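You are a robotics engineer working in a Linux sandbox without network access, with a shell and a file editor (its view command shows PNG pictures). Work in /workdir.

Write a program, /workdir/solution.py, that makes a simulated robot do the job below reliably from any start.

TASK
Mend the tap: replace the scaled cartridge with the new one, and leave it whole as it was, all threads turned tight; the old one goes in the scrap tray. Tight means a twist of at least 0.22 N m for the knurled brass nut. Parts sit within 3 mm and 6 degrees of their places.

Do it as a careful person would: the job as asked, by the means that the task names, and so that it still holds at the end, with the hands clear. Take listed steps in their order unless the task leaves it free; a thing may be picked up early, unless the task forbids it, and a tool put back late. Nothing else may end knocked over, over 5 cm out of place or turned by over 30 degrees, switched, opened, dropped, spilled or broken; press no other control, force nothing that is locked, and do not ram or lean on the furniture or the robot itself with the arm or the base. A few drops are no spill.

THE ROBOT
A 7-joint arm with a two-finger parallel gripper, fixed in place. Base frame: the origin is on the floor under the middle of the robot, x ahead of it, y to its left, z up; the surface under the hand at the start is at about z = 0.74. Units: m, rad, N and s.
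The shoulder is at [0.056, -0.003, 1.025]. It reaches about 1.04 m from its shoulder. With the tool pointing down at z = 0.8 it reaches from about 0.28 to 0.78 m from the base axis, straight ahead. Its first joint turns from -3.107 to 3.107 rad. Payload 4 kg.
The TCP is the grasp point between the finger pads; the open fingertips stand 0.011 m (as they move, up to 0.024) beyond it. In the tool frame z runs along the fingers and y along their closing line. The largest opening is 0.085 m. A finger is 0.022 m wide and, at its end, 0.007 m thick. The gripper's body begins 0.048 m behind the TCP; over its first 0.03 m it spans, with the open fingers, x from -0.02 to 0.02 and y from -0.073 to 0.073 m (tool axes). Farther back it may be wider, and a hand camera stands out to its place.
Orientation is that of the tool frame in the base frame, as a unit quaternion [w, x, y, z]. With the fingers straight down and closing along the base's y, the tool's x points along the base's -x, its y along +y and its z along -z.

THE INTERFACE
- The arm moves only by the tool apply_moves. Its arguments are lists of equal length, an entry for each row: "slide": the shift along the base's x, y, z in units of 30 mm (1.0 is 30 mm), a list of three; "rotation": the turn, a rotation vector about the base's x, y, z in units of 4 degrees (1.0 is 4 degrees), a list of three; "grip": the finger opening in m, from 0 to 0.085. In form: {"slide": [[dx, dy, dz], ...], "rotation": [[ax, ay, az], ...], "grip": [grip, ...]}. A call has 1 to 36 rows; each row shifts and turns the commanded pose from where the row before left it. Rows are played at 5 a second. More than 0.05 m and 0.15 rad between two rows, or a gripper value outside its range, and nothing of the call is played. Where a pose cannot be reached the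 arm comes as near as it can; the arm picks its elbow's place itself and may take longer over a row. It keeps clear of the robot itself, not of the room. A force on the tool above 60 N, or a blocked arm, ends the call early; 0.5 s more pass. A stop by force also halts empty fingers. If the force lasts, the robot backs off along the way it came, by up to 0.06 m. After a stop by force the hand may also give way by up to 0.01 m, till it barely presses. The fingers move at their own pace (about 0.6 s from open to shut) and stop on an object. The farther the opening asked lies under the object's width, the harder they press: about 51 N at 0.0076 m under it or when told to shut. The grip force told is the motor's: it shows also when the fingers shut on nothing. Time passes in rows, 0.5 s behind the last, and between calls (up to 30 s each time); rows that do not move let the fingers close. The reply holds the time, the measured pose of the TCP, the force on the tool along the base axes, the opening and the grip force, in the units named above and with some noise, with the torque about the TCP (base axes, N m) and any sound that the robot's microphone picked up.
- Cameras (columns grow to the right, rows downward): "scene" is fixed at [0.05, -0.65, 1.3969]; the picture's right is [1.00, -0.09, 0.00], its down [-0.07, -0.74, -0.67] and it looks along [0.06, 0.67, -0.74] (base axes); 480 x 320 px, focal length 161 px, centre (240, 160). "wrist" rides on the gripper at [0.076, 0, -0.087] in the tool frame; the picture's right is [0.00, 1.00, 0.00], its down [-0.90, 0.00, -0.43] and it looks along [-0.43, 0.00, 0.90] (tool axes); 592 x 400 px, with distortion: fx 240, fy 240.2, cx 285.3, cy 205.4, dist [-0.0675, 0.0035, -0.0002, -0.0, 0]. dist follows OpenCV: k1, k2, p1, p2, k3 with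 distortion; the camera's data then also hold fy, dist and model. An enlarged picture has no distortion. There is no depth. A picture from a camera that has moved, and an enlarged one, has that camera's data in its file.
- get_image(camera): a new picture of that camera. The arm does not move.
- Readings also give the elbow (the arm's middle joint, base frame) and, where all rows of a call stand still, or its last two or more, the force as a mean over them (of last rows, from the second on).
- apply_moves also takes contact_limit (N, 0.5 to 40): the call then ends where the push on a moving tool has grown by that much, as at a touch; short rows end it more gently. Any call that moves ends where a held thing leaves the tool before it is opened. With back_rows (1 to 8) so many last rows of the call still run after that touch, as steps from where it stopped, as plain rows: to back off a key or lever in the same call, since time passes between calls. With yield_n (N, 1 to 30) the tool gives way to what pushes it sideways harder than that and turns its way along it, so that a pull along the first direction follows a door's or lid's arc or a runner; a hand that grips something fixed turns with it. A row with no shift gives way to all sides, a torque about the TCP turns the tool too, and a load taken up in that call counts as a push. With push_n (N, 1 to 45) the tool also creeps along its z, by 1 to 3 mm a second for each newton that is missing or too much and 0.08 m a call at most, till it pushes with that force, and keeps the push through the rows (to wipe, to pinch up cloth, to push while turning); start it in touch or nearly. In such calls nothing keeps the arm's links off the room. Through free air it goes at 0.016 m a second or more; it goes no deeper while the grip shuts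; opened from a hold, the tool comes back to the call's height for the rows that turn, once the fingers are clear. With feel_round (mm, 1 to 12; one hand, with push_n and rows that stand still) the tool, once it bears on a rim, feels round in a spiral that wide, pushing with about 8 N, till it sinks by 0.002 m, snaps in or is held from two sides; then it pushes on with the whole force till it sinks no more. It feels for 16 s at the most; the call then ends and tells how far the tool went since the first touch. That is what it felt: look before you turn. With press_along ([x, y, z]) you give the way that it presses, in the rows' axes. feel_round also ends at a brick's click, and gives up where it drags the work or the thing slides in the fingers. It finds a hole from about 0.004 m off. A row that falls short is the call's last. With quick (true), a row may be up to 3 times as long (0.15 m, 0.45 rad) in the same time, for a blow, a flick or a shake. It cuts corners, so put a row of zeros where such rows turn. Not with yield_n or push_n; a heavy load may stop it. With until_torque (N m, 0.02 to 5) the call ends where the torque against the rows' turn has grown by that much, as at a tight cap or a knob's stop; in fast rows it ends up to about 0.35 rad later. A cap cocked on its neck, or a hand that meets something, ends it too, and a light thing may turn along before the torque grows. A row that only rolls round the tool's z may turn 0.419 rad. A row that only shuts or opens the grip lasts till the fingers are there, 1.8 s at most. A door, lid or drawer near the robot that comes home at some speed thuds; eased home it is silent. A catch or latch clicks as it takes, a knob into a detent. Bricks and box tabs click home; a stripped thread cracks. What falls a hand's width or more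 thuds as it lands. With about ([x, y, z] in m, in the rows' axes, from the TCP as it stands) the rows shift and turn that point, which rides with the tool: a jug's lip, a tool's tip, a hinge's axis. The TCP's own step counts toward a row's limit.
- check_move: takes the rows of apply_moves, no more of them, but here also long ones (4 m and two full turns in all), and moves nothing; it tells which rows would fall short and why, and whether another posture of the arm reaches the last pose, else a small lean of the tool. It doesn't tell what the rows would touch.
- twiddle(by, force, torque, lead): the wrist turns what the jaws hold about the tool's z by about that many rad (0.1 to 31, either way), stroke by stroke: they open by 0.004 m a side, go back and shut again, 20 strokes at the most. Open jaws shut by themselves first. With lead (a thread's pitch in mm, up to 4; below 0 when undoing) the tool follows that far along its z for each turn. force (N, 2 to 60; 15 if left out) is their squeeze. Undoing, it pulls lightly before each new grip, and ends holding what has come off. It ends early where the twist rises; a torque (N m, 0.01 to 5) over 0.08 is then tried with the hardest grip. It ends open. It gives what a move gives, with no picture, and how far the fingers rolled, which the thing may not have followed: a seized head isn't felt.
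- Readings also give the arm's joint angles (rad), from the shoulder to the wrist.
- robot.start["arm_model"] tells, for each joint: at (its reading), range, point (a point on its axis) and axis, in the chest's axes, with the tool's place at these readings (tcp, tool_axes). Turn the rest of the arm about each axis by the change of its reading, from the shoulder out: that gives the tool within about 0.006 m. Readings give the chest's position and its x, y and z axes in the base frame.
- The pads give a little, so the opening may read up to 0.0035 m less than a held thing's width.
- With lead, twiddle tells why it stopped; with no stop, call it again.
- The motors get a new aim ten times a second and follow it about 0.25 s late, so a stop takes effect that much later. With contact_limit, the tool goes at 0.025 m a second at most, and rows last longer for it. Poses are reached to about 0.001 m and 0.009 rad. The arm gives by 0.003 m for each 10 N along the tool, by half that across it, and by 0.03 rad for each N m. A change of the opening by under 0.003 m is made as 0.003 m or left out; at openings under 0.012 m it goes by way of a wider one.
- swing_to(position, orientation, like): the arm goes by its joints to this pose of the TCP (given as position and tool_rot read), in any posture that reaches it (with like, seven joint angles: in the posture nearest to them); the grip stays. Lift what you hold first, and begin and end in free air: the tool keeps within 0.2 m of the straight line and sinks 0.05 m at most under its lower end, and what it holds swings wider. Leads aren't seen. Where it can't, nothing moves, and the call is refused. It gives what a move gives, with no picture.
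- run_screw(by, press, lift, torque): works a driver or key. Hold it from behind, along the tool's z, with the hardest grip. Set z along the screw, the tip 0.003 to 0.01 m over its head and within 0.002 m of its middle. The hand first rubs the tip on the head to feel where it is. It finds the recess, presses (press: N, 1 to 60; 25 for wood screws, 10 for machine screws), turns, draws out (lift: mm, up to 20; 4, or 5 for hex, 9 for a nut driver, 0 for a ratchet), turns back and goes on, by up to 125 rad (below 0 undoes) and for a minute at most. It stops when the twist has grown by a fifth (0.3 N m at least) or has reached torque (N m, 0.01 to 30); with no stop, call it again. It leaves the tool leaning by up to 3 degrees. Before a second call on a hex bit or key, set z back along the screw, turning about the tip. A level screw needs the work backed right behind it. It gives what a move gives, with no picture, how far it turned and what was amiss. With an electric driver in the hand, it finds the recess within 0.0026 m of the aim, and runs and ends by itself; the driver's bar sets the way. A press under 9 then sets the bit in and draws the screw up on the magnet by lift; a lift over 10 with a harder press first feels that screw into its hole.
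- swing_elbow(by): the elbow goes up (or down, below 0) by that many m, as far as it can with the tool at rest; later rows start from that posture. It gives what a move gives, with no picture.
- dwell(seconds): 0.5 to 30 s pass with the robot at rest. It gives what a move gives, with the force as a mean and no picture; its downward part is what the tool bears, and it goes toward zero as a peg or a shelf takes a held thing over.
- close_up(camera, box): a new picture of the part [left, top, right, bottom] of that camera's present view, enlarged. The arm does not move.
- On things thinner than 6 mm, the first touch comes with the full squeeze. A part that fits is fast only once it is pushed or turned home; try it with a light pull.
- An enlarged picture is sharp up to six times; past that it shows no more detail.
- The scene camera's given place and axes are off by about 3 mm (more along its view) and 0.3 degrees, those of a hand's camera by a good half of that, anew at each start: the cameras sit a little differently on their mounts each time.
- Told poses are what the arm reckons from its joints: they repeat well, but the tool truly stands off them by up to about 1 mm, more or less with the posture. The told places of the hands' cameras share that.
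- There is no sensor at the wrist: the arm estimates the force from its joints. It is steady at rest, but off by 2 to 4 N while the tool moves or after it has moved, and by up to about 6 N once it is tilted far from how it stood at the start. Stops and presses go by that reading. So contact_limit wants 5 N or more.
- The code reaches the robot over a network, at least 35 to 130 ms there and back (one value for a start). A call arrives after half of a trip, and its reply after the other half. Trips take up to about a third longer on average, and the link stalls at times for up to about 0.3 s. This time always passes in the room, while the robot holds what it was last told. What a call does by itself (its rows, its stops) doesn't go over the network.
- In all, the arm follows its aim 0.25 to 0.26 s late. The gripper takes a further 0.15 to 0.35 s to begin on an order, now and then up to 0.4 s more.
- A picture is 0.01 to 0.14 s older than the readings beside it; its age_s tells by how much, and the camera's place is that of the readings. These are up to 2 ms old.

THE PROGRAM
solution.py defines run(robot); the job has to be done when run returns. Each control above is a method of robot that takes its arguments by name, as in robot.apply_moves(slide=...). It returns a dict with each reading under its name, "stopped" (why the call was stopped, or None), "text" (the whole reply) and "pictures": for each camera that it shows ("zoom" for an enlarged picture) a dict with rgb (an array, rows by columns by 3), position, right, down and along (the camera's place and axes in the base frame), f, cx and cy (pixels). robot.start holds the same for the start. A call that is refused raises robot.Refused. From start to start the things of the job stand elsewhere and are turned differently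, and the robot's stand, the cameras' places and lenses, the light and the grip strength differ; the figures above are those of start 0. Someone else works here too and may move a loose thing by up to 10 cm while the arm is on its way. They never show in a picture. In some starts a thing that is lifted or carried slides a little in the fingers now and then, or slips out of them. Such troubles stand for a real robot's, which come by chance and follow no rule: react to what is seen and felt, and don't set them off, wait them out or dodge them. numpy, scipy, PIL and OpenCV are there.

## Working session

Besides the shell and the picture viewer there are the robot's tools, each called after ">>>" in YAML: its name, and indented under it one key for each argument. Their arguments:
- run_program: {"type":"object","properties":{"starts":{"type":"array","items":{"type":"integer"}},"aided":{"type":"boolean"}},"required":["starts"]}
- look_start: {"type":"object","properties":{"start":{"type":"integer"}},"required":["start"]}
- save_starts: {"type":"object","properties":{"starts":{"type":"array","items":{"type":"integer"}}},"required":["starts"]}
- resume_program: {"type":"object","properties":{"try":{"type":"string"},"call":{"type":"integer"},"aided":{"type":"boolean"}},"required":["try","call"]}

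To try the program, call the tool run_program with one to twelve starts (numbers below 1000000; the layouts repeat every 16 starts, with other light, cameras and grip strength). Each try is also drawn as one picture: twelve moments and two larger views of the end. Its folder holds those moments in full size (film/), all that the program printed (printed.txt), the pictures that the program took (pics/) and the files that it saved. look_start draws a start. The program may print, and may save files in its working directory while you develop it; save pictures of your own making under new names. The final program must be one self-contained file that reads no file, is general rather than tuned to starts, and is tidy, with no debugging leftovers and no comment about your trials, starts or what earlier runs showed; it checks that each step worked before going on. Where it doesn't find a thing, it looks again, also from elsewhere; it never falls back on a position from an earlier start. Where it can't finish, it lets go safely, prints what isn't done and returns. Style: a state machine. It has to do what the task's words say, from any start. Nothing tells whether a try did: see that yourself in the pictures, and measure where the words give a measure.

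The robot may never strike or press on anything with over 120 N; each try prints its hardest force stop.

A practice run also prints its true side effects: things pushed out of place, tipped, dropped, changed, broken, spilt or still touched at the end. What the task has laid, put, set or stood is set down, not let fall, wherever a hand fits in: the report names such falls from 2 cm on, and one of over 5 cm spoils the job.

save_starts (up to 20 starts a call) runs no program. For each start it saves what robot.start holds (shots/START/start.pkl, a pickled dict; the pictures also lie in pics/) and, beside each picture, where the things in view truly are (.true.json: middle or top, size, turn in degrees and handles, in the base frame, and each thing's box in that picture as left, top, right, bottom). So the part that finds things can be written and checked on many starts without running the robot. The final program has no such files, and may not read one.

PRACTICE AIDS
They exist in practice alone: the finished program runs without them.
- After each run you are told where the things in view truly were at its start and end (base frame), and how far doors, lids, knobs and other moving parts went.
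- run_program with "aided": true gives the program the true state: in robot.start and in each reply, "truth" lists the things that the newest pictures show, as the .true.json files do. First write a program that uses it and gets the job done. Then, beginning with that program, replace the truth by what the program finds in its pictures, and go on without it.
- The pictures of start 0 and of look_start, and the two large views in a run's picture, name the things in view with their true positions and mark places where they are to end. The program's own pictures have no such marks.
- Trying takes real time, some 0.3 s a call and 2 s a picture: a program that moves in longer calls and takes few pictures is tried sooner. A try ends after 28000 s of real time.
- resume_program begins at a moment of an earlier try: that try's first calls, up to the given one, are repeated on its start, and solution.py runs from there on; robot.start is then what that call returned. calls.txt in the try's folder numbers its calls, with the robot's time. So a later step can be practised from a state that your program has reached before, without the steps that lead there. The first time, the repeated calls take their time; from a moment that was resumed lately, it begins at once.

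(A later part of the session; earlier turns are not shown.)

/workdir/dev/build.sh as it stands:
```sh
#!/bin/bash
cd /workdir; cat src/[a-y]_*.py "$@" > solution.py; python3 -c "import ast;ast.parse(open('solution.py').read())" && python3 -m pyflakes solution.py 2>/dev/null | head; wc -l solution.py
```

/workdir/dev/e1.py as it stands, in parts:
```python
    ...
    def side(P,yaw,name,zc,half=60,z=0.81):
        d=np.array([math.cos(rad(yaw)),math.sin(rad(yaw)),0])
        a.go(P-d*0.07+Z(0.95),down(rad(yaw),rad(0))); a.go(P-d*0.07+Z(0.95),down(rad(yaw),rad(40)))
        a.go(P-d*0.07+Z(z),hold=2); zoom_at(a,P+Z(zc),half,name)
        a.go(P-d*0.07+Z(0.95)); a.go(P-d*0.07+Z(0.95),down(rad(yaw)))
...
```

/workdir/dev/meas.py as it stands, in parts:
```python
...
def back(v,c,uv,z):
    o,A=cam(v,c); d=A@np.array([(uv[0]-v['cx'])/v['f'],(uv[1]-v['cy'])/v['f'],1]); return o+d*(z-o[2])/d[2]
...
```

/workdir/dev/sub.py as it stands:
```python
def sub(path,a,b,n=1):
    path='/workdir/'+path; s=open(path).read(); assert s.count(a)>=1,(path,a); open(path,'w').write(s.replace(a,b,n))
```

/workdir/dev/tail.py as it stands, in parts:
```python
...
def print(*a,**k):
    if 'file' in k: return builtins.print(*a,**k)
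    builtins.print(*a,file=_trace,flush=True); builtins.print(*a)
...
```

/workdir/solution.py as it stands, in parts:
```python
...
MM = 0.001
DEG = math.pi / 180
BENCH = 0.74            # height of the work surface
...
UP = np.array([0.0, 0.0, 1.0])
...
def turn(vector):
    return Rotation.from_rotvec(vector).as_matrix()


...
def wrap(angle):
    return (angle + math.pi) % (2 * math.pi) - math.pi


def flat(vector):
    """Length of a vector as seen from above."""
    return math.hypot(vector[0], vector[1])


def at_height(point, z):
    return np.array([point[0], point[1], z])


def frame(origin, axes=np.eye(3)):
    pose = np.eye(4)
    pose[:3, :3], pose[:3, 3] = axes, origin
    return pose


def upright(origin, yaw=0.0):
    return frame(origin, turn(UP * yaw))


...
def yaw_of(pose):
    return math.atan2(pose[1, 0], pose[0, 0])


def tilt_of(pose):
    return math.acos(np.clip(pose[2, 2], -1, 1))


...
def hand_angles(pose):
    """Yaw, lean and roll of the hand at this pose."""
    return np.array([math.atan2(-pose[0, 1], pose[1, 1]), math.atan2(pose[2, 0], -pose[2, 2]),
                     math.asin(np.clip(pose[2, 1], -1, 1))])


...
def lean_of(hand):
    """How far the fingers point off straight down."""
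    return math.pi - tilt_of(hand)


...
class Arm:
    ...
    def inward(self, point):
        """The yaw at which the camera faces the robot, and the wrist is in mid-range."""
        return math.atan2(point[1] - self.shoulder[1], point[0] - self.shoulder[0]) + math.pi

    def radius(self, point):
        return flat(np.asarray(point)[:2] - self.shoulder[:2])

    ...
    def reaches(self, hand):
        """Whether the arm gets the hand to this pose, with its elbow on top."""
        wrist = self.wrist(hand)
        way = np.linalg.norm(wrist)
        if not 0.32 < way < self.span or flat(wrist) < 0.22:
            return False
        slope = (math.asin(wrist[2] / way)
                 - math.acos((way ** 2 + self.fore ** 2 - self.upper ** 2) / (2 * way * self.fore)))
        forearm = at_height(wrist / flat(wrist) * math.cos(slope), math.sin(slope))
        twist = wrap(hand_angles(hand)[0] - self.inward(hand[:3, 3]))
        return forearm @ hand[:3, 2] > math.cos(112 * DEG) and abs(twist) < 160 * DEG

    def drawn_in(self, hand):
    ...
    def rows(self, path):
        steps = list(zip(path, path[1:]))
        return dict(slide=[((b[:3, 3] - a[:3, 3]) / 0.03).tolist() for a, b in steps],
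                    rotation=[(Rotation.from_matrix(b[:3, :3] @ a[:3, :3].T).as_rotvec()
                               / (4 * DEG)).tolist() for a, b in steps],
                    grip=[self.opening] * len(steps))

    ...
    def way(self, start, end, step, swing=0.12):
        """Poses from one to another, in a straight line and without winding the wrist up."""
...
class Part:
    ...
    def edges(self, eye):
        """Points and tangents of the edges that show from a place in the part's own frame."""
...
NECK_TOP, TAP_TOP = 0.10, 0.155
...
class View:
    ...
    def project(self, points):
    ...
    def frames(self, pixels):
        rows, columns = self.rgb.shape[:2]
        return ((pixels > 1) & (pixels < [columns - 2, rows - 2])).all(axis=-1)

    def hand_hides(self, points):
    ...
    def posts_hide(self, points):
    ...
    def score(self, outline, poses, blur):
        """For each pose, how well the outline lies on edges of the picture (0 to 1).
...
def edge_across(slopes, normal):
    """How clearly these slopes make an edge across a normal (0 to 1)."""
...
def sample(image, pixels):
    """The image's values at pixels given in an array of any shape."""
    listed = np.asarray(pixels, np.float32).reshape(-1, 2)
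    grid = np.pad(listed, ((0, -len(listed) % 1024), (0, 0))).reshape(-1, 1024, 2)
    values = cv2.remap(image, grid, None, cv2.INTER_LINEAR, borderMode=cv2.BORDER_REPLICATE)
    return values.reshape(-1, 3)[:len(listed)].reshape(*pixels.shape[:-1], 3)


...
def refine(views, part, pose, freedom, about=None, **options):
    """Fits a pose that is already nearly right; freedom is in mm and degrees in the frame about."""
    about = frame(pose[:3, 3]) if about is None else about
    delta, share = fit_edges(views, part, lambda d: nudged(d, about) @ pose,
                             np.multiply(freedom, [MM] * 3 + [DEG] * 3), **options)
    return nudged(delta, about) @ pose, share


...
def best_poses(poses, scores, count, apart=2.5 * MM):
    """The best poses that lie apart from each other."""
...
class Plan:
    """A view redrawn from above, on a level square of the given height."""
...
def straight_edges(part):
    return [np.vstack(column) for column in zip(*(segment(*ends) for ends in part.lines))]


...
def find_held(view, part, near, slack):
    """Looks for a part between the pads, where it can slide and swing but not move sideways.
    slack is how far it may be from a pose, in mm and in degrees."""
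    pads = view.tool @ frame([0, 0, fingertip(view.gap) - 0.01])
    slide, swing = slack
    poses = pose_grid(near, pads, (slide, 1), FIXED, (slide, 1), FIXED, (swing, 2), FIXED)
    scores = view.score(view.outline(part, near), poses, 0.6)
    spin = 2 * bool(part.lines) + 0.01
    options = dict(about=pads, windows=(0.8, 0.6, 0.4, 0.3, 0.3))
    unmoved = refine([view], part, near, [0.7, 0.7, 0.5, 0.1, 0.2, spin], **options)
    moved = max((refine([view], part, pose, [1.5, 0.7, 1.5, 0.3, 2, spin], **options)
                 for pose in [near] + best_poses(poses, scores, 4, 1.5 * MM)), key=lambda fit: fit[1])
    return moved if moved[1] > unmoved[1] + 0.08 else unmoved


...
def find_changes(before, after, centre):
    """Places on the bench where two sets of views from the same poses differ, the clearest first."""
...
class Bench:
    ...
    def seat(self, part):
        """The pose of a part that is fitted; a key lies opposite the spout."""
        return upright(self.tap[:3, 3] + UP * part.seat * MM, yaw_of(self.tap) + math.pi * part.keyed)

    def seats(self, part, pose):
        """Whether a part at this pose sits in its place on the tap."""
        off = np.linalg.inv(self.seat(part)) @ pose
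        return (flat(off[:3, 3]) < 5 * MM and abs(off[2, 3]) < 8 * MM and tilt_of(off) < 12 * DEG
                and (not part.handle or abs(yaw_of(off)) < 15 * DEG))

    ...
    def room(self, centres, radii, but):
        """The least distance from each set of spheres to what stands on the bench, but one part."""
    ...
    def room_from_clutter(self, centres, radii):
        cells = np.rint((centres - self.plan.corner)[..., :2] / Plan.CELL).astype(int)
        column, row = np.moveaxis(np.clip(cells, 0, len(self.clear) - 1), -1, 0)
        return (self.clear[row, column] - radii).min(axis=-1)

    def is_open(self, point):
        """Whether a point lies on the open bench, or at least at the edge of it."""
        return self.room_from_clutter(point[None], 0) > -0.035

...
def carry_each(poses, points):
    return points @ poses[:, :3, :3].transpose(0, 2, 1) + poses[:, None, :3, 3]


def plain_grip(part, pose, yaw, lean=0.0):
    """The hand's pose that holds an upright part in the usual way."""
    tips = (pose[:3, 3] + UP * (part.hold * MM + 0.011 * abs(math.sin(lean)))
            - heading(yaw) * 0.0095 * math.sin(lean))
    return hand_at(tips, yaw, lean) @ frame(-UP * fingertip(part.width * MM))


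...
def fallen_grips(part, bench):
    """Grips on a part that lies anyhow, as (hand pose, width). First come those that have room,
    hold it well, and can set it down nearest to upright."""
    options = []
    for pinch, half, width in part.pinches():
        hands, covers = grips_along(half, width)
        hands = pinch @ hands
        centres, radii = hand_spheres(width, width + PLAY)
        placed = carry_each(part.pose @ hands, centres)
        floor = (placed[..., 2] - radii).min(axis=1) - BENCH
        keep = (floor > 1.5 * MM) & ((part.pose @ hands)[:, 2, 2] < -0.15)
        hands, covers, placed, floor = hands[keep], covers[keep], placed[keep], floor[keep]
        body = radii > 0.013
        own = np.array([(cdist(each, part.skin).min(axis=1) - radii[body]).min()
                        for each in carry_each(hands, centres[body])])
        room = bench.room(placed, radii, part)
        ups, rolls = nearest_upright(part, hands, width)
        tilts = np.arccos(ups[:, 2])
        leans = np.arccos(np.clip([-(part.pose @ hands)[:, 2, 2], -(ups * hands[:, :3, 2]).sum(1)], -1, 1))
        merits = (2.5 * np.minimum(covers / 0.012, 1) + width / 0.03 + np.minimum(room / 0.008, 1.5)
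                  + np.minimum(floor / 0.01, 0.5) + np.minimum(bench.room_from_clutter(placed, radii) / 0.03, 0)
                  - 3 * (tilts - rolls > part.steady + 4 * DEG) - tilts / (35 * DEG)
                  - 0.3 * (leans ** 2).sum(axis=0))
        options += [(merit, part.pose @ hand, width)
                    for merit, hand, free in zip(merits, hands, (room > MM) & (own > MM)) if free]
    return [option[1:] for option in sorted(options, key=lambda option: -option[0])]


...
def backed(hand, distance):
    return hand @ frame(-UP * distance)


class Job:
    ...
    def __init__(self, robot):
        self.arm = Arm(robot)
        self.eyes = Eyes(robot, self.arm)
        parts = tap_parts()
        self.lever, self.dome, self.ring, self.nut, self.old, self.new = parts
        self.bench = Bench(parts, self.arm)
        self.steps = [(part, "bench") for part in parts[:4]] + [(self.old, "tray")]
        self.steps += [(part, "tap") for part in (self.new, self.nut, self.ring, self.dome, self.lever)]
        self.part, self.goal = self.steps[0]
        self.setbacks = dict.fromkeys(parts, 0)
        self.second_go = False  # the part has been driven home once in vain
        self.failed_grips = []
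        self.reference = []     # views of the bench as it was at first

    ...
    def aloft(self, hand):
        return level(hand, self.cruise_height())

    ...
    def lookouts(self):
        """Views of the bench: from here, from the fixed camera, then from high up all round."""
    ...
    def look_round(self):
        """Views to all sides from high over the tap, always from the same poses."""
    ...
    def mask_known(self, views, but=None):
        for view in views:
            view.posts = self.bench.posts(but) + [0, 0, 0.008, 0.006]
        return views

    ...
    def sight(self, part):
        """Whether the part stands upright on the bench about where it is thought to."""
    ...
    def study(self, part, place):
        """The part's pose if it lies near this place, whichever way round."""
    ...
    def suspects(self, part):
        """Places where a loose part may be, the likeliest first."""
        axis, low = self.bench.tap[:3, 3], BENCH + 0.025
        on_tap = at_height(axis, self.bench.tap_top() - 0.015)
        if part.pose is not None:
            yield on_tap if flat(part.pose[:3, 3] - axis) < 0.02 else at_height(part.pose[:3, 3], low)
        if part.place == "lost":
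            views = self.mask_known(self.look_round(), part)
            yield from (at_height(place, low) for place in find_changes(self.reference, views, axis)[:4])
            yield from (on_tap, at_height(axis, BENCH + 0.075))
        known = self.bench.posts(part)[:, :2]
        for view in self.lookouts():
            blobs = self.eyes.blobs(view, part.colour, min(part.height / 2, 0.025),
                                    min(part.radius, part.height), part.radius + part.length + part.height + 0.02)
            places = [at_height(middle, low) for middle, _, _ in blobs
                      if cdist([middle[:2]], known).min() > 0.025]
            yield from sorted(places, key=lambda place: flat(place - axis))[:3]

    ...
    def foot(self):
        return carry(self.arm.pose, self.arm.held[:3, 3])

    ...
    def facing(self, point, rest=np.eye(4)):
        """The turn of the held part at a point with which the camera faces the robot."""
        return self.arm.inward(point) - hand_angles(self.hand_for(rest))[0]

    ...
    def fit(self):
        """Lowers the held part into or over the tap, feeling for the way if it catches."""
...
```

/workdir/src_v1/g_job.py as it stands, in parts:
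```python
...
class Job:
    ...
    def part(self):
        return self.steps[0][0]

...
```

```bash
cd /workdir && dev/build.sh && awk 'length>100{print FILENAME":"FNR": "length": "$0}' src/*.py; python3 - <<'EOF'
import ast,re
s=open('/workdir/solution.py').read(); t=ast.parse(s)
names=set()
for n in ast.walk(t):
    if isinstance(n,(ast.FunctionDef,ast.ClassDef)): names.add(n.name)
    if isinstance(n,ast.Name) and isinstance(n.ctx,ast.Store): names.add(n.id)
    if isinstance(n,ast.Attribute) and isinstance(n.ctx,ast.Store): names.add(n.attr)
    if isinstance(n,(ast.Import,ast.ImportFrom)):
        for a in n.names: names.add(a.asname or a.name)
print([n for n in sorted(names) if len(re.findall(r'\b'+n+r'\b',s))<2])
EOF
```

```text
1843 solution.py
src/b_arm.py:135: 109:         return len(path) < 38 and "every row is in reach" in self.robot.check_move(**self.rows(path))["text"]
src/c_parts.py:75: 103:                 yield frame(UP * self.height / 2, turn([side * math.pi / 2, 0, 0])), 0.012, self.height
src/d_vision.py:85: 106:             hidden |= (points[:, 2] < top) & (np.hypot(*(apart - share[:, None] * way[:, :2]).T) < radius)
src/d_vision.py:89: 102:         return self.frames(self.project(points)) & ~self.hand_hides(points) & ~self.posts_hide(points)
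src/d_vision.py:124: 102:             scores.append((edge_across(sample(slopes, pixels), n) * self.frames(pixels)).mean(axis=1))
src/d_vision.py:166: 102:     share of the outline that ends up on an edge; with all_round, the least share of any direction."""
src/d_vision.py:210: 101:     """All poses from shifts (mm) and turns (degrees) in the frame about; a range is (most, step)."""
src/d_vision.py:281: 102:         """Patches of the mask with the bench round them, as (middle, sides, yaw of the long side)."""
src/e_find.py:26: 103:         places = places[(np.hypot(*(places[:, :2] - [x, y]).T) > radius) | (places[:, 2] > top - 0.04)]
src/e_find.py:48: 102:             pose = poses[sum(view.score(straight_edges(part), poses, 1.5) for view in views).argmax()]
src/e_find.py:64: 105:         for yaw in np.linspace(0, 2 * math.pi, 1 + int(2 * math.pi * abs(math.sin(tilt)) / step), False):
src/e_find.py:105: 102:                  for pose in [near] + best_poses(poses, scores, 4, 1.5 * MM)), key=lambda fit: fit[1])
src/e_find.py:119: 101:     """Places on the bench where two sets of views from the same poses differ, the clearest first."""
src/e_find.py:127: 101:         beyond = np.maximum(now - cv2.dilate(was, spread), cv2.erode(was, spread) - now).max(axis=-1)
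src/f_eyes.py:28: 101:         reply = self.robot.close_up(camera="wrist", box=[int(b) for b in (*corner, *(corner + box))])
src/f_eyes.py:74: 102:         return upright(self.tap[:3, 3] + UP * part.seat * MM, yaw_of(self.tap) + math.pi * part.keyed)
src/f_eyes.py:101: 105:         return BENCH + max([NECK_TOP] + [p.seat * MM + p.height for p in self.parts if p.place == "tap"])
src/f_eyes.py:110: 108:         free |= ndimage.binary_closing(free, iterations=30) & ~np.any([plan.seen for plan in plans], axis=0)
src/f_eyes.py:112: 111:         self.clear = (ndimage.distance_transform_edt(free) - ndimage.distance_transform_edt(~free)) * Plan.CELL
src/f_eyes.py:130: 111:         walls = [((s * a, 0, 0), (0.004, b)) for s in (-1, 1)] + [((0, s * b, 0), (a, 0.004)) for s in (-1, 1)]
src/f_grips.py:41: 101:     """The hand's poses all round a pinch, and how much of its line of touch each has on the pads."""
src/f_grips.py:56: 101:     Gives which way is up in the part's frame as it touches, and the angle by which the hand can then
src/f_grips.py:94: 107:         leans = np.arccos(np.clip([-(part.pose @ hands)[:, 2, 2], -(ups * hands[:, :3, 2]).sum(1)], -1, 1))
src/f_grips.py:96: 112:                   + np.minimum(floor / 0.01, 0.5) + np.minimum(bench.room_from_clutter(placed, radii) / 0.03, 0)
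src/g_job.py:5: 101: PULL_LEAN = 42 * DEG    # leaning keeps the wrist near the shoulder, which then has strength to spare
src/g_job.py:31: 104:         self.steps += [(part, "tap") for part in (self.new, self.nut, self.ring, self.dome, self.lever)]
src/g_job.py:79: 103:         """Brings the camera over a point; for a far one the hand stays back, and leans to look out."""
src/g_job.py:162: 102:             yield on_tap if flat(part.pose[:3, 3] - axis) < 0.02 else at_height(part.pose[:3, 3], low)
src/g_job.py:165: 105:             yield from (at_height(place, low) for place in find_changes(self.reference, views, axis)[:4])
src/g_job.py:170: 114:                                     min(part.radius, part.height), part.radius + part.length + part.height + 0.02)
src/g_job.py:176: 105:         """Looks for a part that is not in the hand, and notes how it lies; tells whether it is found."""
src/g_job.py:183: 108:             if self.bench.is_open(place) and all(np.linalg.norm(place - other) > 0.03 for other in studied):
src/g_job.py:187: 101:                     part.place, part.pose = "tap" if self.bench.seats(part, pose) else "fallen", pose
src/g_job.py:213: 103:         """Makes sure that the part is in the fingers, and from an upright hand sees if it has slid."""
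src/g_job.py:242: 101:         """A pose for the held part at a free spot, where it is easy to take again. rest is how it is
src/g_job.py:248: 112:             usual = arm.inward(spot) + math.pi * part.keyed if plain and part.lines else self.facing(spot, rest)
src/g_job.py:252: 105:                 path = [self.aloft(hand), hand, backed(hand, retreat), self.aloft(backed(hand, retreat))]
src/g_job.py:255: 115:                 spheres = carry_each(np.array(path[1:3] + [plain_grip(part, standing, arm.inward(spot))]), centres)
src/g_job.py:296: 105:         """Looks at the tap from all sides: for its axis and the spout's side, and the camera's mount."""
src/g_job.py:462: 103:         """The yaw for the usual grip on a part that stands on the bench, if there is one with room."""
src/g_job.py:485: 107:         pose, share = refine([view], part, part.pose, [2, 2, 0.3, 0.01, 0.01, 2 * bool(part.lines) + 0.01],
src/g_job.py:504: 109:         if lean_of(hand) > 12 * DEG or abs(wrap(hand_angles(hand)[0] - arm.inward(seat[:3, 3]))) > 125 * DEG:
src/g_job.py:597: 102:         """Takes a part that has fallen over, or that stands where the usual grip cannot get at it."""
src/g_job.py:623: 104:         """Sets the part down on its edge, and rolls it so nearly upright that it tips onto its foot."""
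[]
```

```bash
cd /workdir && cp -r src src_v2 && python3 - <<'EOF'
exec(open('dev/sub.py').read())
A,B,C,D,E,F,G,J=['src/'+n+'.py' for n in ('a_geom','b_arm','c_parts','d_vision','e_find','f_eyes','f_grips','g_job')]
sub(B,'''        return len(path) < 38 and "every row is in reach" in self.robot.check_move(**self.rows(path))["text"]
''','''        return (len(path) < 38
                and "every row is in reach" in self.robot.check_move(**self.rows(path))["text"])
''')
sub(C,'''                yield frame(UP * self.height / 2, turn([side * math.pi / 2, 0, 0])), 0.012, self.height
''','''                axes = turn([side * math.pi / 2, 0, 0])
                yield frame(UP * self.height / 2, axes), 0.012, self.height
''')
sub(D,'''            hidden |= (points[:, 2] < top) & (np.hypot(*(apart - share[:, None] * way[:, :2]).T) < radius)
''','''            passing = np.hypot(*(apart - share[:, None] * way[:, :2]).T)
            hidden |= (points[:, 2] < top) & (passing < radius)
''')
sub(D,'''        return self.frames(self.project(points)) & ~self.hand_hides(points) & ~self.posts_hide(points)
''','''        hidden = self.hand_hides(points) | self.posts_hide(points)
        return self.frames(self.project(points)) & ~hidden
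''')
sub(D,'''            scores.append((edge_across(sample(slopes, pixels), n) * self.frames(pixels)).mean(axis=1))
''','''            edges = edge_across(sample(slopes, pixels), n) * self.frames(pixels)
            scores.append(edges.mean(axis=1))
''')
sub(D,'''    share of the outline that ends up on an edge; with all_round, the least share of any direction."""''','''    share of the outline that ends up on an edge (with all_round: in its worst direction)."""''')
sub(D,'''"""All poses from shifts (mm) and turns (degrees) in the frame about; a range is (most, step)."""''','''"""Poses from shifts (mm) and turns (degrees) in the frame about; a range is (most, step)."""''')
sub(D,'''"""Patches of the mask with the bench round them, as (middle, sides, yaw of the long side)."""''','''"""Patches of the mask with bench round them, as (middle, sides, yaw of the long side)."""''')
sub(E,'''        places = places[(np.hypot(*(places[:, :2] - [x, y]).T) > radius) | (places[:, 2] > top - 0.04)]
''','''        beside = np.hypot(*(places[:, :2] - [x, y]).T) > radius
        places = places[beside | (places[:, 2] > top - 0.04)]
''')
sub(E,'''            pose = poses[sum(view.score(straight_edges(part), poses, 1.5) for view in views).argmax()]
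''','''            scores = sum(view.score(straight_edges(part), poses, 1.5) for view in views)
            pose = poses[scores.argmax()]
''')
sub(E,'''        for yaw in np.linspace(0, 2 * math.pi, 1 + int(2 * math.pi * abs(math.sin(tilt)) / step), False):
''','''        count = 1 + int(2 * math.pi * abs(math.sin(tilt)) / step)
        for yaw in np.linspace(0, 2 * math.pi, count, endpoint=False):
''')
sub(E,'''    moved = max((refine([view], part, pose, [1.5, 0.7, 1.5, 0.3, 2, spin], **options)
                 for pose in [near] + best_poses(poses, scores, 4, 1.5 * MM)), key=lambda fit: fit[1])
''','''    fits = [refine([view], part, pose, [1.5, 0.7, 1.5, 0.3, 2, spin], **options)
            for pose in [near] + best_poses(poses, scores, 4, 1.5 * MM)]
    moved = max(fits, key=lambda fit: fit[1])
''')
sub(E,'''"""Places on the bench where two sets of views from the same poses differ, the clearest first."""''','''"""Places on the bench where two sets of views from the same poses differ, clearest first."""''')
sub(E,'''        beyond = np.maximum(now - cv2.dilate(was, spread), cv2.erode(was, spread) - now).max(axis=-1)
''','''        beyond = np.maximum(now - cv2.dilate(was, spread), cv2.erode(was, spread) - now).max(-1)
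''')
sub(F,'''        reply = self.robot.close_up(camera="wrist", box=[int(b) for b in (*corner, *(corner + box))])
        return self.view(reply["pictures"]["zoom"])
''','''        sides = [int(side) for side in (*corner, *(corner + box))]
        return self.view(self.robot.close_up(camera="wrist", box=sides)["pictures"]["zoom"])
''')
sub(F,'''        return upright(self.tap[:3, 3] + UP * part.seat * MM, yaw_of(self.tap) + math.pi * part.keyed)
''','''        return self.tap @ upright(UP * part.seat * MM, math.pi * part.keyed)
''')
sub(F,'''        return BENCH + max([NECK_TOP] + [p.seat * MM + p.height for p in self.parts if p.place == "tap"])
''','''        tops = [part.seat * MM + part.height for part in self.parts if part.place == "tap"]
        return BENCH + max([NECK_TOP] + tops)
''')
sub(F,'''        free |= ndimage.binary_closing(free, iterations=30) & ~np.any([plan.seen for plan in plans], axis=0)
        free = ndimage.binary_fill_holes(free)
        self.clear = (ndimage.distance_transform_edt(free) - ndimage.distance_transform_edt(~free)) * Plan.CELL
''','''        unseen = ~np.any([plan.seen for plan in plans], axis=0)
        free |= ndimage.binary_closing(free, iterations=30) & unseen
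        free = ndimage.binary_fill_holes(free)
        inside, outside = (ndimage.distance_transform_edt(cells) for cells in (free, ~free))
        self.clear = (inside - outside) * Plan.CELL
''')
sub(F,'''        walls = [((s * a, 0, 0), (0.004, b)) for s in (-1, 1)] + [((0, s * b, 0), (a, 0.004)) for s in (-1, 1)]
''','''        walls = [((s * a, 0, 0), (0.004, b)) for s in (-1, 1)]
        walls += [((0, s * b, 0), (a, 0.004)) for s in (-1, 1)]
''')
sub(G,'''"""The hand's poses all round a pinch, and how much of its line of touch each has on the pads."""''','''"""The hand's poses round a pinch, and how much of its line of touch each has on the pads."""''')
sub(G,'''    Gives which way is up in the part's frame as it touches, and the angle by which the hand can then
    roll it on between the pads, by going lower. A part that would fall over goes on its side."""''','''    Gives which way is up in the part's frame as it touches, and the angle by which the hand can
    then roll it on between the pads. A part that would fall over again is laid on its side."""''')
sub(G,'''        leans = np.arccos(np.clip([-(part.pose @ hands)[:, 2, 2], -(ups * hands[:, :3, 2]).sum(1)], -1, 1))
''','''        downward = [-(part.pose @ hands)[:, 2, 2], -(ups * hands[:, :3, 2]).sum(axis=1)]
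        leans = np.arccos(np.clip(downward, -1, 1))
''')
sub(G,'''        merits = (2.5 * np.minimum(covers / 0.012, 1) + width / 0.03 + np.minimum(room / 0.008, 1.5)
                  + np.minimum(floor / 0.01, 0.5) + np.minimum(bench.room_from_clutter(placed, radii) / 0.03, 0)
''','''        merits = (2.5 * np.minimum(covers / 0.012, 1) + width / 0.03
                  + np.minimum(room / 0.008, 1.5) + np.minimum(floor / 0.01, 0.5)
                  + np.minimum(bench.room_from_clutter(placed, radii) / 0.03, 0)
''')
sub(J,'''# leaning keeps the wrist near the shoulder, which then has strength to spare''','''# keeps the wrist near the shoulder, which then has strength to spare''')
sub(J,'''        self.steps = [(part, "bench") for part in parts[:4]] + [(self.old, "tray")]
        self.steps += [(part, "tap") for part in (self.new, self.nut, self.ring, self.dome, self.lever)]
''','''        covers = [self.lever, self.dome, self.ring, self.nut]
        self.steps = ([(part, "bench") for part in covers] + [(self.old, "tray"), (self.new, "tap")]
                      + [(part, "tap") for part in reversed(covers)])
''')
sub(J,'''"""Brings the camera over a point; for a far one the hand stays back, and leans to look out."""''','''"""Brings the camera over a point; for a far one the hand stays back, and leans."""''')
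sub(J,'''            yield on_tap if flat(part.pose[:3, 3] - axis) < 0.02 else at_height(part.pose[:3, 3], low)
''','''            last = part.pose[:3, 3]
            yield on_tap if flat(last - axis) < 0.02 else at_height(last, low)
''')
sub(J,'''            views = self.mask_known(self.look_round(), part)
            yield from (at_height(place, low) for place in find_changes(self.reference, views, axis)[:4])
''','''            changes = find_changes(self.reference, self.mask_known(self.look_round(), part), axis)
            yield from (at_height(place, low) for place in changes[:4])
''')
sub(J,'''        for view in self.lookouts():
            blobs = self.eyes.blobs(view, part.colour, min(part.height / 2, 0.025),
                                    min(part.radius, part.height), part.radius + part.length + part.height + 0.02)
''','''        sizes = min(part.radius, part.height), part.radius + part.length + part.height + 0.02
        for view in self.lookouts():
            blobs = self.eyes.blobs(view, part.colour, min(part.height / 2, 0.025), *sizes)
''')
sub(J,'''"""Looks for a part that is not in the hand, and notes how it lies; tells whether it is found."""''','''"""Looks for a part that is not in the hand, and notes how it lies if it is found."""''')
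sub(J,'''            if self.bench.is_open(place) and all(np.linalg.norm(place - other) > 0.03 for other in studied):
                studied.append(place)
                pose = self.study(part, place)
                if pose is not None:
                    part.place, part.pose = "tap" if self.bench.seats(part, pose) else "fallen", pose
                    if tilt_of(pose) < 15 * DEG and abs(pose[2, 3] - BENCH) < 0.011:
                        self.sight(part)
                    return True
''','''            if (not self.bench.is_open(place)
                    or any(np.linalg.norm(place - other) < 0.03 for other in studied)):
                continue
            studied.append(place)
            pose = self.study(part, place)
            if pose is not None:
                part.place, part.pose = "tap" if self.bench.seats(part, pose) else "fallen", pose
                if tilt_of(pose) < 15 * DEG and abs(pose[2, 3] - BENCH) < 0.011:
                    self.sight(part)
                return True
''')
sub(J,'''"""Makes sure that the part is in the fingers, and from an upright hand sees if it has slid."""''','''"""Makes sure that the part is held, and from an upright hand sees whether it has slid."""''')
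sub(J,'''        """A pose for the held part at a free spot, where it is easy to take again. rest is how it is
        to rest there, and retreat how far the hand will draw back."""''','''        """A pose for the held part at a free spot, where it is easy to take again. rest is how it
        is to rest there, and retreat how far the hand will draw back."""''')
sub(J,'''            usual = arm.inward(spot) + math.pi * part.keyed if plain and part.lines else self.facing(spot, rest)
''','''            usual = self.facing(spot, rest)
            if plain and part.lines:
                usual = arm.inward(spot) + math.pi * part.keyed
''')
sub(J,'''                path = [self.aloft(hand), hand, backed(hand, retreat), self.aloft(backed(hand, retreat))]
''','''                back = backed(hand, retreat)
                path = [self.aloft(hand), hand, back, self.aloft(back)]
''')
sub(J,'''                spheres = carry_each(np.array(path[1:3] + [plain_grip(part, standing, arm.inward(spot))]), centres)
''','''                again = plain_grip(part, standing, arm.inward(spot))
                spheres = carry_each(np.array([hand, back, again]), centres)
''')
sub(J,'''"""Looks at the tap from all sides: for its axis and the spout's side, and the camera's mount."""''','''"""Looks at the tap from all sides, for its axis, its front and the camera's mount."""''')
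sub(J,'''"""The yaw for the usual grip on a part that stands on the bench, if there is one with room."""''','''"""The yaw for the usual grip on a part that stands on the bench, if any has room."""''')
sub(J,'''        pose, share = refine([view], part, part.pose, [2, 2, 0.3, 0.01, 0.01, 2 * bool(part.lines) + 0.01],
''','''        spin = 2 * bool(part.lines) + 0.01
        pose, share = refine([view], part, part.pose, [2, 2, 0.3, 0.01, 0.01, spin],
''')
sub(J,'''        if lean_of(hand) > 12 * DEG or abs(wrap(hand_angles(hand)[0] - arm.inward(seat[:3, 3]))) > 125 * DEG:
''','''        if lean_of(hand) > 12 * DEG or abs(arm.twist(hand)) > 125 * DEG:
''')
sub(B,'''        twist = wrap(hand_angles(hand)[0] - self.inward(hand[:3, 3]))
        return forearm @ hand[:3, 2] > math.cos(112 * DEG) and abs(twist) < 160 * DEG
''','''        return forearm @ hand[:3, 2] > math.cos(112 * DEG) and abs(self.twist(hand)) < 160 * DEG
''')
sub(B,'''    def radius(self, point):
''','''    def twist(self, hand):
        """How far the wrist is turned from mid-range at this pose."""
        return wrap(hand_angles(hand)[0] - self.inward(hand[:3, 3]))

    def radius(self, point):
''')
sub(J,'''"""Takes a part that has fallen over, or that stands where the usual grip cannot get at it."""''','''"""Takes a part that has fallen over, or stands where the usual grip cannot get at it."""''')
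sub(J,'''"""Sets the part down on its edge, and rolls it so nearly upright that it tips onto its foot."""''','''"""Sets the part down so nearly upright that it tips onto its foot, or else on its side."""''')
EOF
dev/build.sh; awk 'length>100{print FILENAME":"FNR": "length": "$0}' src/*.py; python3 - <<'EOF'
import re
s=open('/workdir/solution.py').read()
print([s[:m.start()].count('\n') for m in re.finditer(r'\n\n\n\n',s)])
for m in re.finditer(r'\n+(# -{20}.*|def \w+|class \w+|@dataclass)',s):
    if not m.group(0).startswith('\n\n\n') or m.group(0).startswith('\n\n\n\n'): print(s[:m.start()].count('\n'),repr(m.group(0)[:50]))
EOF
```

```text
1870 solution.py
[102, 789]
29 '\n\ndef turn'
102 '\n\n\n\n# --------------------------------------------'
313 '\n\n# ----------------------------------------------'
315 '\n\n@dataclass'
317 '\nclass Part'
492 '\n\ndef nudged'
789 '\n\n\n\ndef find_standing'
983 '\n\nclass Bench'
```

```bash
cd /workdir && python3 - <<'EOF'
import glob
for f in sorted(glob.glob('src/*.py')):
    s=open(f).read().strip('\n')+'\n'
    open(f,'w').write(s if 'a_geom' in f else '\n\n'+s)
EOF
dev/build.sh; python3 - <<'EOF'
import re
s=open('/workdir/solution.py').read()
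print([s[:m.start()].count('\n') for m in re.finditer(r'\n\n\n\n',s)])
EOF
dev/build.sh dev/tail.py
```

```text
1869 solution.py
[]
1963 solution.py
```

>>> run_program:
  starts: [96,97,98,99,100,101,102,103]

```text
start 96: the program ran to its end; ended at 856 s after 403 calls; force stops 0; side effects: none; picture: runs/041_start96/film.png
truly, at the start (base frame, m): new cartridge middle [0.323, -0.442, 0.779], turned 59.0 degrees; chrome dome middle [0.453, -0.452, 0.848], turned -135.0 degrees; tap lever middle [0.429, -0.429, 0.886], turned -135.0 degrees; scrap tray top [0.264, -0.582, 0.744], turned -135.0 degrees
truly, at the end (base frame, m): new cartridge middle [0.454, -0.453, 0.847], turned -134.0 degrees; red limit ring middle [0.452, -0.452, 0.863], turned -121.0 degrees; knurled brass nut middle [0.453, -0.452, 0.841], turned 13.0 degrees; chrome dome middle [0.453, -0.452, 0.848], turned -146.0 degrees; tap lever middle [0.429, -0.429, 0.886], turned -134.0 degrees; scaled cartridge middle [0.262, -0.583, 0.783], turned -161.0 degrees; scrap tray top [0.264, -0.582, 0.744], turned -135.0 degrees; scrap tray middle [0.264, -0.582, 0.755], turned -135.0 degrees
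truly, parts that move: plumbing tool box lid turns from 0 (shut) to 105 (open) degrees: -0 at the start, -0 to -0 on the way, -0 at the end
    v03_fallen_new near [ 327. -443.  765.] (324.3 -442.9 741.2) y-0.0 t0.2 0.66 
nut, park: the part has slipped out of the fingers
    v11_fallen_nut near [ 221. -413.  765.] (211.2 -412.7 740.3) y27.8 t0.7 0.81 
dome, pick: it is no longer where it was
    v30_fallen_dome near [ 638. -147.  784.] (658.8 -144.5 739.6) y-0.0 t0.4 0.61 
END 856s 403 calls; steps left 0

start 97: the program ran to its end; ended at 890 s after 389 calls; force stops 0; side effects: none; picture: runs/041_start97/film.png
truly, at the start (base frame, m): new cartridge middle [0.668, -0.373, 0.779], turned 155.0 degrees; chrome dome middle [0.559, -0.488, 0.848], turned -135.0 degrees; tap lever middle [0.535, -0.464, 0.886], turned -135.0 degrees; scrap tray top [0.37, -0.617, 0.744], turned -135.0 degrees
truly, at the end (base frame, m): new cartridge middle [0.56, -0.489, 0.847], turned -134.0 degrees; red limit ring middle [0.559, -0.489, 0.863], turned -135.0 degrees; knurled brass nut middle [0.559, -0.488, 0.841], turned 41.0 degrees; chrome dome middle [0.559, -0.488, 0.848], turned -136.0 degrees; tap lever middle [0.535, -0.465, 0.886], turned -134.0 degrees; scaled cartridge middle [0.372, -0.621, 0.783], turned -153.0 degrees; scrap tray middle [0.37, -0.617, 0.755], turned -135.0 degrees
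    v03_fallen_new near [ 667. -374.  765.] (668.1 -372.0 740.1) y0.0 t0.0 0.53 
    grasp True w 35.0 gap 34.8 twist 142 lean -10 roll -0 pinch [-0. -1. 20.]
    set down #167 (470.3 -336.1 740.0) y-174.4 t0.0 r 0.53 twist 90 lean -10 roll -0
    release 
    v14_fallen_new near [ 468. -335.  765.] (466.5 -334.5 740.9) y-0.0 t0.1 0.54 
END 890s 389 calls; steps left 0

start 98: the program ran to its end; ended at 995 s after 417 calls; force stops 0; side effects: none; picture: runs/041_start98/film.png
truly, at the start (base frame, m): new cartridge middle [0.564, -0.567, 0.779], turned 133.0 degrees; chrome dome middle [0.453, -0.523, 0.848], turned -135.0 degrees; tap lever middle [0.429, -0.5, 0.886], turned -135.0 degrees; scrap tray top [0.264, -0.653, 0.744], turned -135.0 degrees
truly, at the end (base frame, m): new cartridge middle [0.454, -0.524, 0.847], turned -135.0 degrees; red limit ring middle [0.453, -0.523, 0.863], turned -134.0 degrees; knurled brass nut middle [0.453, -0.523, 0.841], turned 131.0 degrees; chrome dome middle [0.453, -0.523, 0.848], turned -134.0 degrees; tap lever middle [0.429, -0.499, 0.886], turned -136.0 degrees; scaled cartridge middle [0.265, -0.653, 0.783], turned -163.0 degrees; scrap tray top [0.264, -0.653, 0.744], turned -135.0 degrees; scrap tray middle [0.264, -0.653, 0.755], turned -135.0 degrees
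    v03_fallen_new near [ 564. -571.  765.] (565.7 -565.5 740.1) y-0.0 t0.1 0.74 
nut, lift_off: the part has slipped out of the fingers
    v09_fallen_nut near [ 454. -523.  871.] (453.1 -522.6 837.1) y0.0 t0.5 0.74 
    grasp True w 35.0 gap 37.6 twist -13 lean 15 roll -0 pinch [ 1.  0. 21.]
    set down #195 (381.3 -370.3 740.0) y160.6 t0.0 r 0.49 twist -75 lean 15 roll -0
    release 
    v17_fallen_new near [ 380. -371.  765.] (379.7 -371.5 740.1) y0.0 t0.2 0.67 
END 994s 417 calls; steps left 0

start 99: the program ran to its end; ended at 788 s after 351 calls; force stops 0; side effects: none; picture: runs/041_start99/film.png
truly, at the start (base frame, m): new cartridge middle [0.554, -0.393, 0.779], turned -83.0 degrees; chrome dome middle [0.382, -0.452, 0.848], turned -135.0 degrees; tap lever middle [0.358, -0.429, 0.886], turned -135.0 degrees; scrap tray top [0.193, -0.582, 0.744], turned -135.0 degrees
truly, at the end (base frame, m): new cartridge middle [0.383, -0.454, 0.847], turned -135.0 degrees; red limit ring middle [0.382, -0.453, 0.863], turned -135.0 degrees; knurled brass nut middle [0.382, -0.452, 0.841], turned 28.0 degrees; chrome dome middle [0.382, -0.452, 0.848], turned -135.0 degrees; tap lever middle [0.359, -0.429, 0.886], turned -136.0 degrees; scaled cartridge middle [0.194, -0.583, 0.783], turned -167.0 degrees; scrap tray top [0.193, -0.582, 0.744], turned -135.0 degrees; scrap tray middle [0.193, -0.582, 0.755], turned -135.0 degrees
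truly, parts that move: plumbing tool box lid turns from 0 (shut) to 105 (open) degrees: -0 at the start, -0 to -0 on the way, -0 at the end
    v03_fallen_new near [ 547. -394.  765.] (550.6 -392.2 740.4) y-0.0 t0.1 0.51 
END 788s 351 calls; steps left 0

start 100: the program ran to its end; ended at 804 s after 373 calls; force stops 0; side effects: none; picture: runs/041_start100/film.png
truly, at the start (base frame, m): new cartridge middle [0.331, -0.215, 0.779], turned 34.0 degrees; chrome dome middle [0.382, -0.452, 0.848], turned -135.0 degrees; tap lever middle [0.358, -0.429, 0.886], turned -135.0 degrees; scrap tray top [0.193, -0.582, 0.744], turned -135.0 degrees
truly, at the end (base frame, m): red limit ring middle [0.382, -0.452, 0.863], turned -134.0 degrees; knurled brass nut middle [0.382, -0.452, 0.841], turned 35.0 degrees; chrome dome middle [0.382, -0.452, 0.848], turned -132.0 degrees; tap lever middle [0.359, -0.428, 0.886], turned -136.0 degrees; scaled cartridge middle [0.194, -0.582, 0.783], turned -167.0 degrees; scrap tray top [0.193, -0.582, 0.744], turned -135.0 degrees; scrap tray middle [0.193, -0.582, 0.755], turned -135.0 degrees
    v03_fallen_new near [ 333. -220.  765.] (332.1 -215.1 740.2) y-102.8 t0.4 0.41 
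new cartridge, fit: the hand cannot get to where it has to go
END 804s 373 calls; steps left 0

start 101: the program ran to its end; ended at 909 s after 433 calls; force stops 0; side effects: none; picture: runs/041_start101/film.png
truly, at the start (base frame, m): new cartridge middle [0.646, -0.32, 0.779], turned -77.0 degrees; chrome dome middle [0.453, -0.452, 0.848], turned -135.0 degrees; tap lever middle [0.429, -0.429, 0.886], turned -135.0 degrees; scrap tray top [0.264, -0.582, 0.744], turned -135.0 degrees
truly, at the end (base frame, m): new cartridge middle [0.454, -0.454, 0.847], turned -135.0 degrees; red limit ring middle [0.453, -0.452, 0.863], turned -135.0 degrees; knurled brass nut middle [0.453, -0.452, 0.841], turned -28.0 degrees; chrome dome middle [0.453, -0.452, 0.848], turned -134.0 degrees; tap lever middle [0.429, -0.429, 0.886], turned -135.0 degrees; scaled cartridge middle [0.264, -0.583, 0.783], turned -161.0 degrees; scrap tray top [0.264, -0.582, 0.744], turned -135.0 degrees; scrap tray middle [0.264, -0.582, 0.755], turned -135.0 degrees
truly, parts that move: plumbing tool box lid turns from 0 (shut) to 105 (open) degrees: -0 at the start, -0 to -0 on the way, -0 at the end
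    v03_fallen_new near [ 643. -323.  765.] (645.4 -320.4 740.9) y0.0 t0.4 0.52 
nut, fit: the part has slipped out of the fingers
    v20_fallen_nut near [ 418. -148.  765.] (418.2 -142.4 758.2) y-180.0 t179.7 0.86 
    grasp True w 49.0 gap 48.8 twist -67 lean -50 roll 0 pinch [ 1. -1. -1.]
    set down #260 (173.5 -476.0 761.2) y-121.6 t60.0 r 0.49 twist 45 lean 70 roll -0
    release 
nut, stand_up: the hand cannot get to where it has to go
    v25_fallen_nut near [ 174. -477.  765.] (162.4 -465.5 740.5) y-138.2 t0.6 0.80 
END 909s 433 calls; steps left 0

start 102: the program ran to its end; ended at 777 s after 349 calls; force stops 0; side effects: none; picture: runs/041_start102/film.png
truly, at the start (base frame, m): new cartridge middle [0.532, -0.097, 0.779], turned -54.0 degrees; chrome dome middle [0.453, -0.382, 0.848], turned -135.0 degrees; tap lever middle [0.429, -0.358, 0.886], turned -135.0 degrees; scrap tray top [0.264, -0.511, 0.744], turned -135.0 degrees; scrap tray middle [0.264, -0.511, 0.755], turned -135.0 degrees
truly, at the end (base frame, m): new cartridge middle [0.454, -0.383, 0.847], turned -136.0 degrees; red limit ring middle [0.453, -0.382, 0.863], turned -135.0 degrees; knurled brass nut middle [0.453, -0.382, 0.841], turned -148.0 degrees; chrome dome middle [0.453, -0.382, 0.848], turned -135.0 degrees; tap lever middle [0.429, -0.358, 0.886], turned -135.0 degrees; scaled cartridge middle [0.266, -0.513, 0.783], turned -158.0 degrees; scrap tray top [0.264, -0.511, 0.744], turned -135.0 degrees; scrap tray middle [0.264, -0.511, 0.755], turned -135.0 degrees
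truly, parts that move: plumbing tool box lid turns from 0 (shut) to 105 (open) degrees: -0 at the start, -0 to -0 on the way, -0 at the end
    v03_fallen_new near [ 530. -103.  765.] (529.9 -98.6 741.1) y-0.0 t0.3 0.65 
END 777s 349 calls; steps left 0

start 103: the program ran to its end; ended at 787 s after 362 calls; force stops 0; side effects: none; picture: runs/041_start103/film.png
truly, at the start (base frame, m): new cartridge middle [0.298, -0.328, 0.779], turned -179.0 degrees; chrome dome middle [0.417, -0.417, 0.848], turned -135.0 degrees; tap lever middle [0.394, -0.394, 0.886], turned -135.0 degrees; scrap tray top [0.229, -0.547, 0.744], turned -135.0 degrees
truly, at the end (base frame, m): new cartridge middle [0.419, -0.419, 0.847], turned -135.0 degrees; red limit ring middle [0.418, -0.418, 0.863], turned -135.0 degrees; knurled brass nut middle [0.417, -0.417, 0.842], turned 33.0 degrees; chrome dome middle [0.417, -0.417, 0.848], turned -134.0 degrees; tap lever middle [0.394, -0.394, 0.886], turned -135.0 degrees; scaled cartridge middle [0.227, -0.547, 0.783], turned -163.0 degrees; scrap tray top [0.228, -0.547, 0.744], turned -135.0 degrees; scrap tray middle [0.228, -0.547, 0.755], turned -135.0 degrees
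truly, parts that move: plumbing tool box lid turns from 0 (shut) to 105 (open) degrees: -0 at the start, -0 to -0 on the way, -0 at the end
    v03_fallen_new near [ 297. -331.  765.] (297.4 -326.6 741.2) y0.0 t0.1 0.64 
feel lever [-0.0004, 0.0004, 0.0004]
END 787s 362 calls; steps left 0
```

```bash
cd /workdir; grep -n -B6 -A22 "cannot get to" runs/041_start100/trace.txt | cut -c1-150; grep -n -B8 -A4 "cannot get to" runs/041_start101/trace.txt | cut -c1-150
```

```text
35-    v09_stand_new (332.1 -215.3 740.0) y123.6 t0.0 0.76 
36-pick new cartridge #153 391s
37-    v10_held_new (330.7 -213.7 759.3) y124.4 t0.6 d -0.6 -0.9 0.5 0.78 
38-fit new cartridge #162 403s
39-    v11_held_new (382.8 -450.0 852.0) y-44.6 t0.2 d -0.6 0.4 -0.2 0.25 
40-    v12_held_new (371.6 -461.1 862.8) y-45.4 t16.0 d 15.2 0.2 -10.9 0.46 
41:new cartridge, fit: the hand cannot get to where it has to go
42-recover new cartridge #169 415s
43-park new cartridge #170 416s
44-    set down #171 (469.4 -203.4 740.0) y-26.4 t0.0 r 0.46 twist -90 lean -16 roll -0
45-locate new cartridge #178 427s
46-    v13_stand_new (471.8 -197.3 740.1) y-25.6 t0.0 0.88 
47-pick new cartridge #183 434s
48-    v14_held_new (471.9 -195.9 759.4) y-26.3 t0.7 d -1.0 -1.0 0.5 0.56 
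49-fit new cartridge #192 444s
50-    v15_held_new (383.1 -453.5 851.7) y-44.8 t0.3 d 0.0 0.1 -0.1 0.74 
51-press_home new cartridge #219 478s
52-locate nut #231 494s
53-    v16_stand_nut (372.6 -283.5 740.1) y0.0 t0.0 0.77 
54-pick nut #235 500s
55-    v17_held_nut (373.9 -283.2 760.3) y-0.0 t0.3 d 0.2 -1.0 0.2 0.74 
56-fit nut #244 510s
57-    v18_held_nut (382.9 -452.6 899.6) y-12.5 t0.3 d -0.1 0.2 -0.0 0.70 
58-screw_on nut #255 530s
59-     #261 stopped: the twist at the wrist rose to the torque asked for Fz -0.2
60-press_home nut #261 645s
61-locate limit ring #267 654s
62-    v19_stand_limit (196.2 -410.9 740.1) y0.0 t0.0 0.79 
63-pick limit ring #271 659s
53-take_fallen nut #250 515s
54-    grasp True w 49.0 gap 48.8 twist -67 lean -50 roll 0 pinch [ 1. -1. -1.]
55-stand_up nut #259 541s
56-    set down #260 (173.5 -476.0 761.2) y-121.6 t60.0 r 0.49 twist 45 lean 70 roll -0
57-    release 
58-     #268 out of reach, approached as far as the arm can: row 5 (row 5: joint 6, 7 at its end (1 is at the shoulder); short by 0.006 m and 0.0 rad)
59-     #269 out of reach, approached as far as the arm can: row 2 (row 2: joint 6, 7 at its end (1 is at the shoulder); short by 0.007 m and 0.0 rad)
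60-     #270 out of reach, approached as far as the arm can: row 2 (row 2: joint 6, 7 at its end (1 is at the shoulder); short by 0.007 m and 0.0 rad)
61:nut, stand_up: the hand cannot get to where it has to go
62-recover nut #270 561s
63-locate nut #274 576s
64-    v25_fallen_nut near [ 174. -477.  765.] (162.4 -465.5 740.5) y-138.2 t0.6 0.80 
65-    v26_stand_nut (162.3 -465.6 740.3) y-0.0 t0.0 0.88 
```

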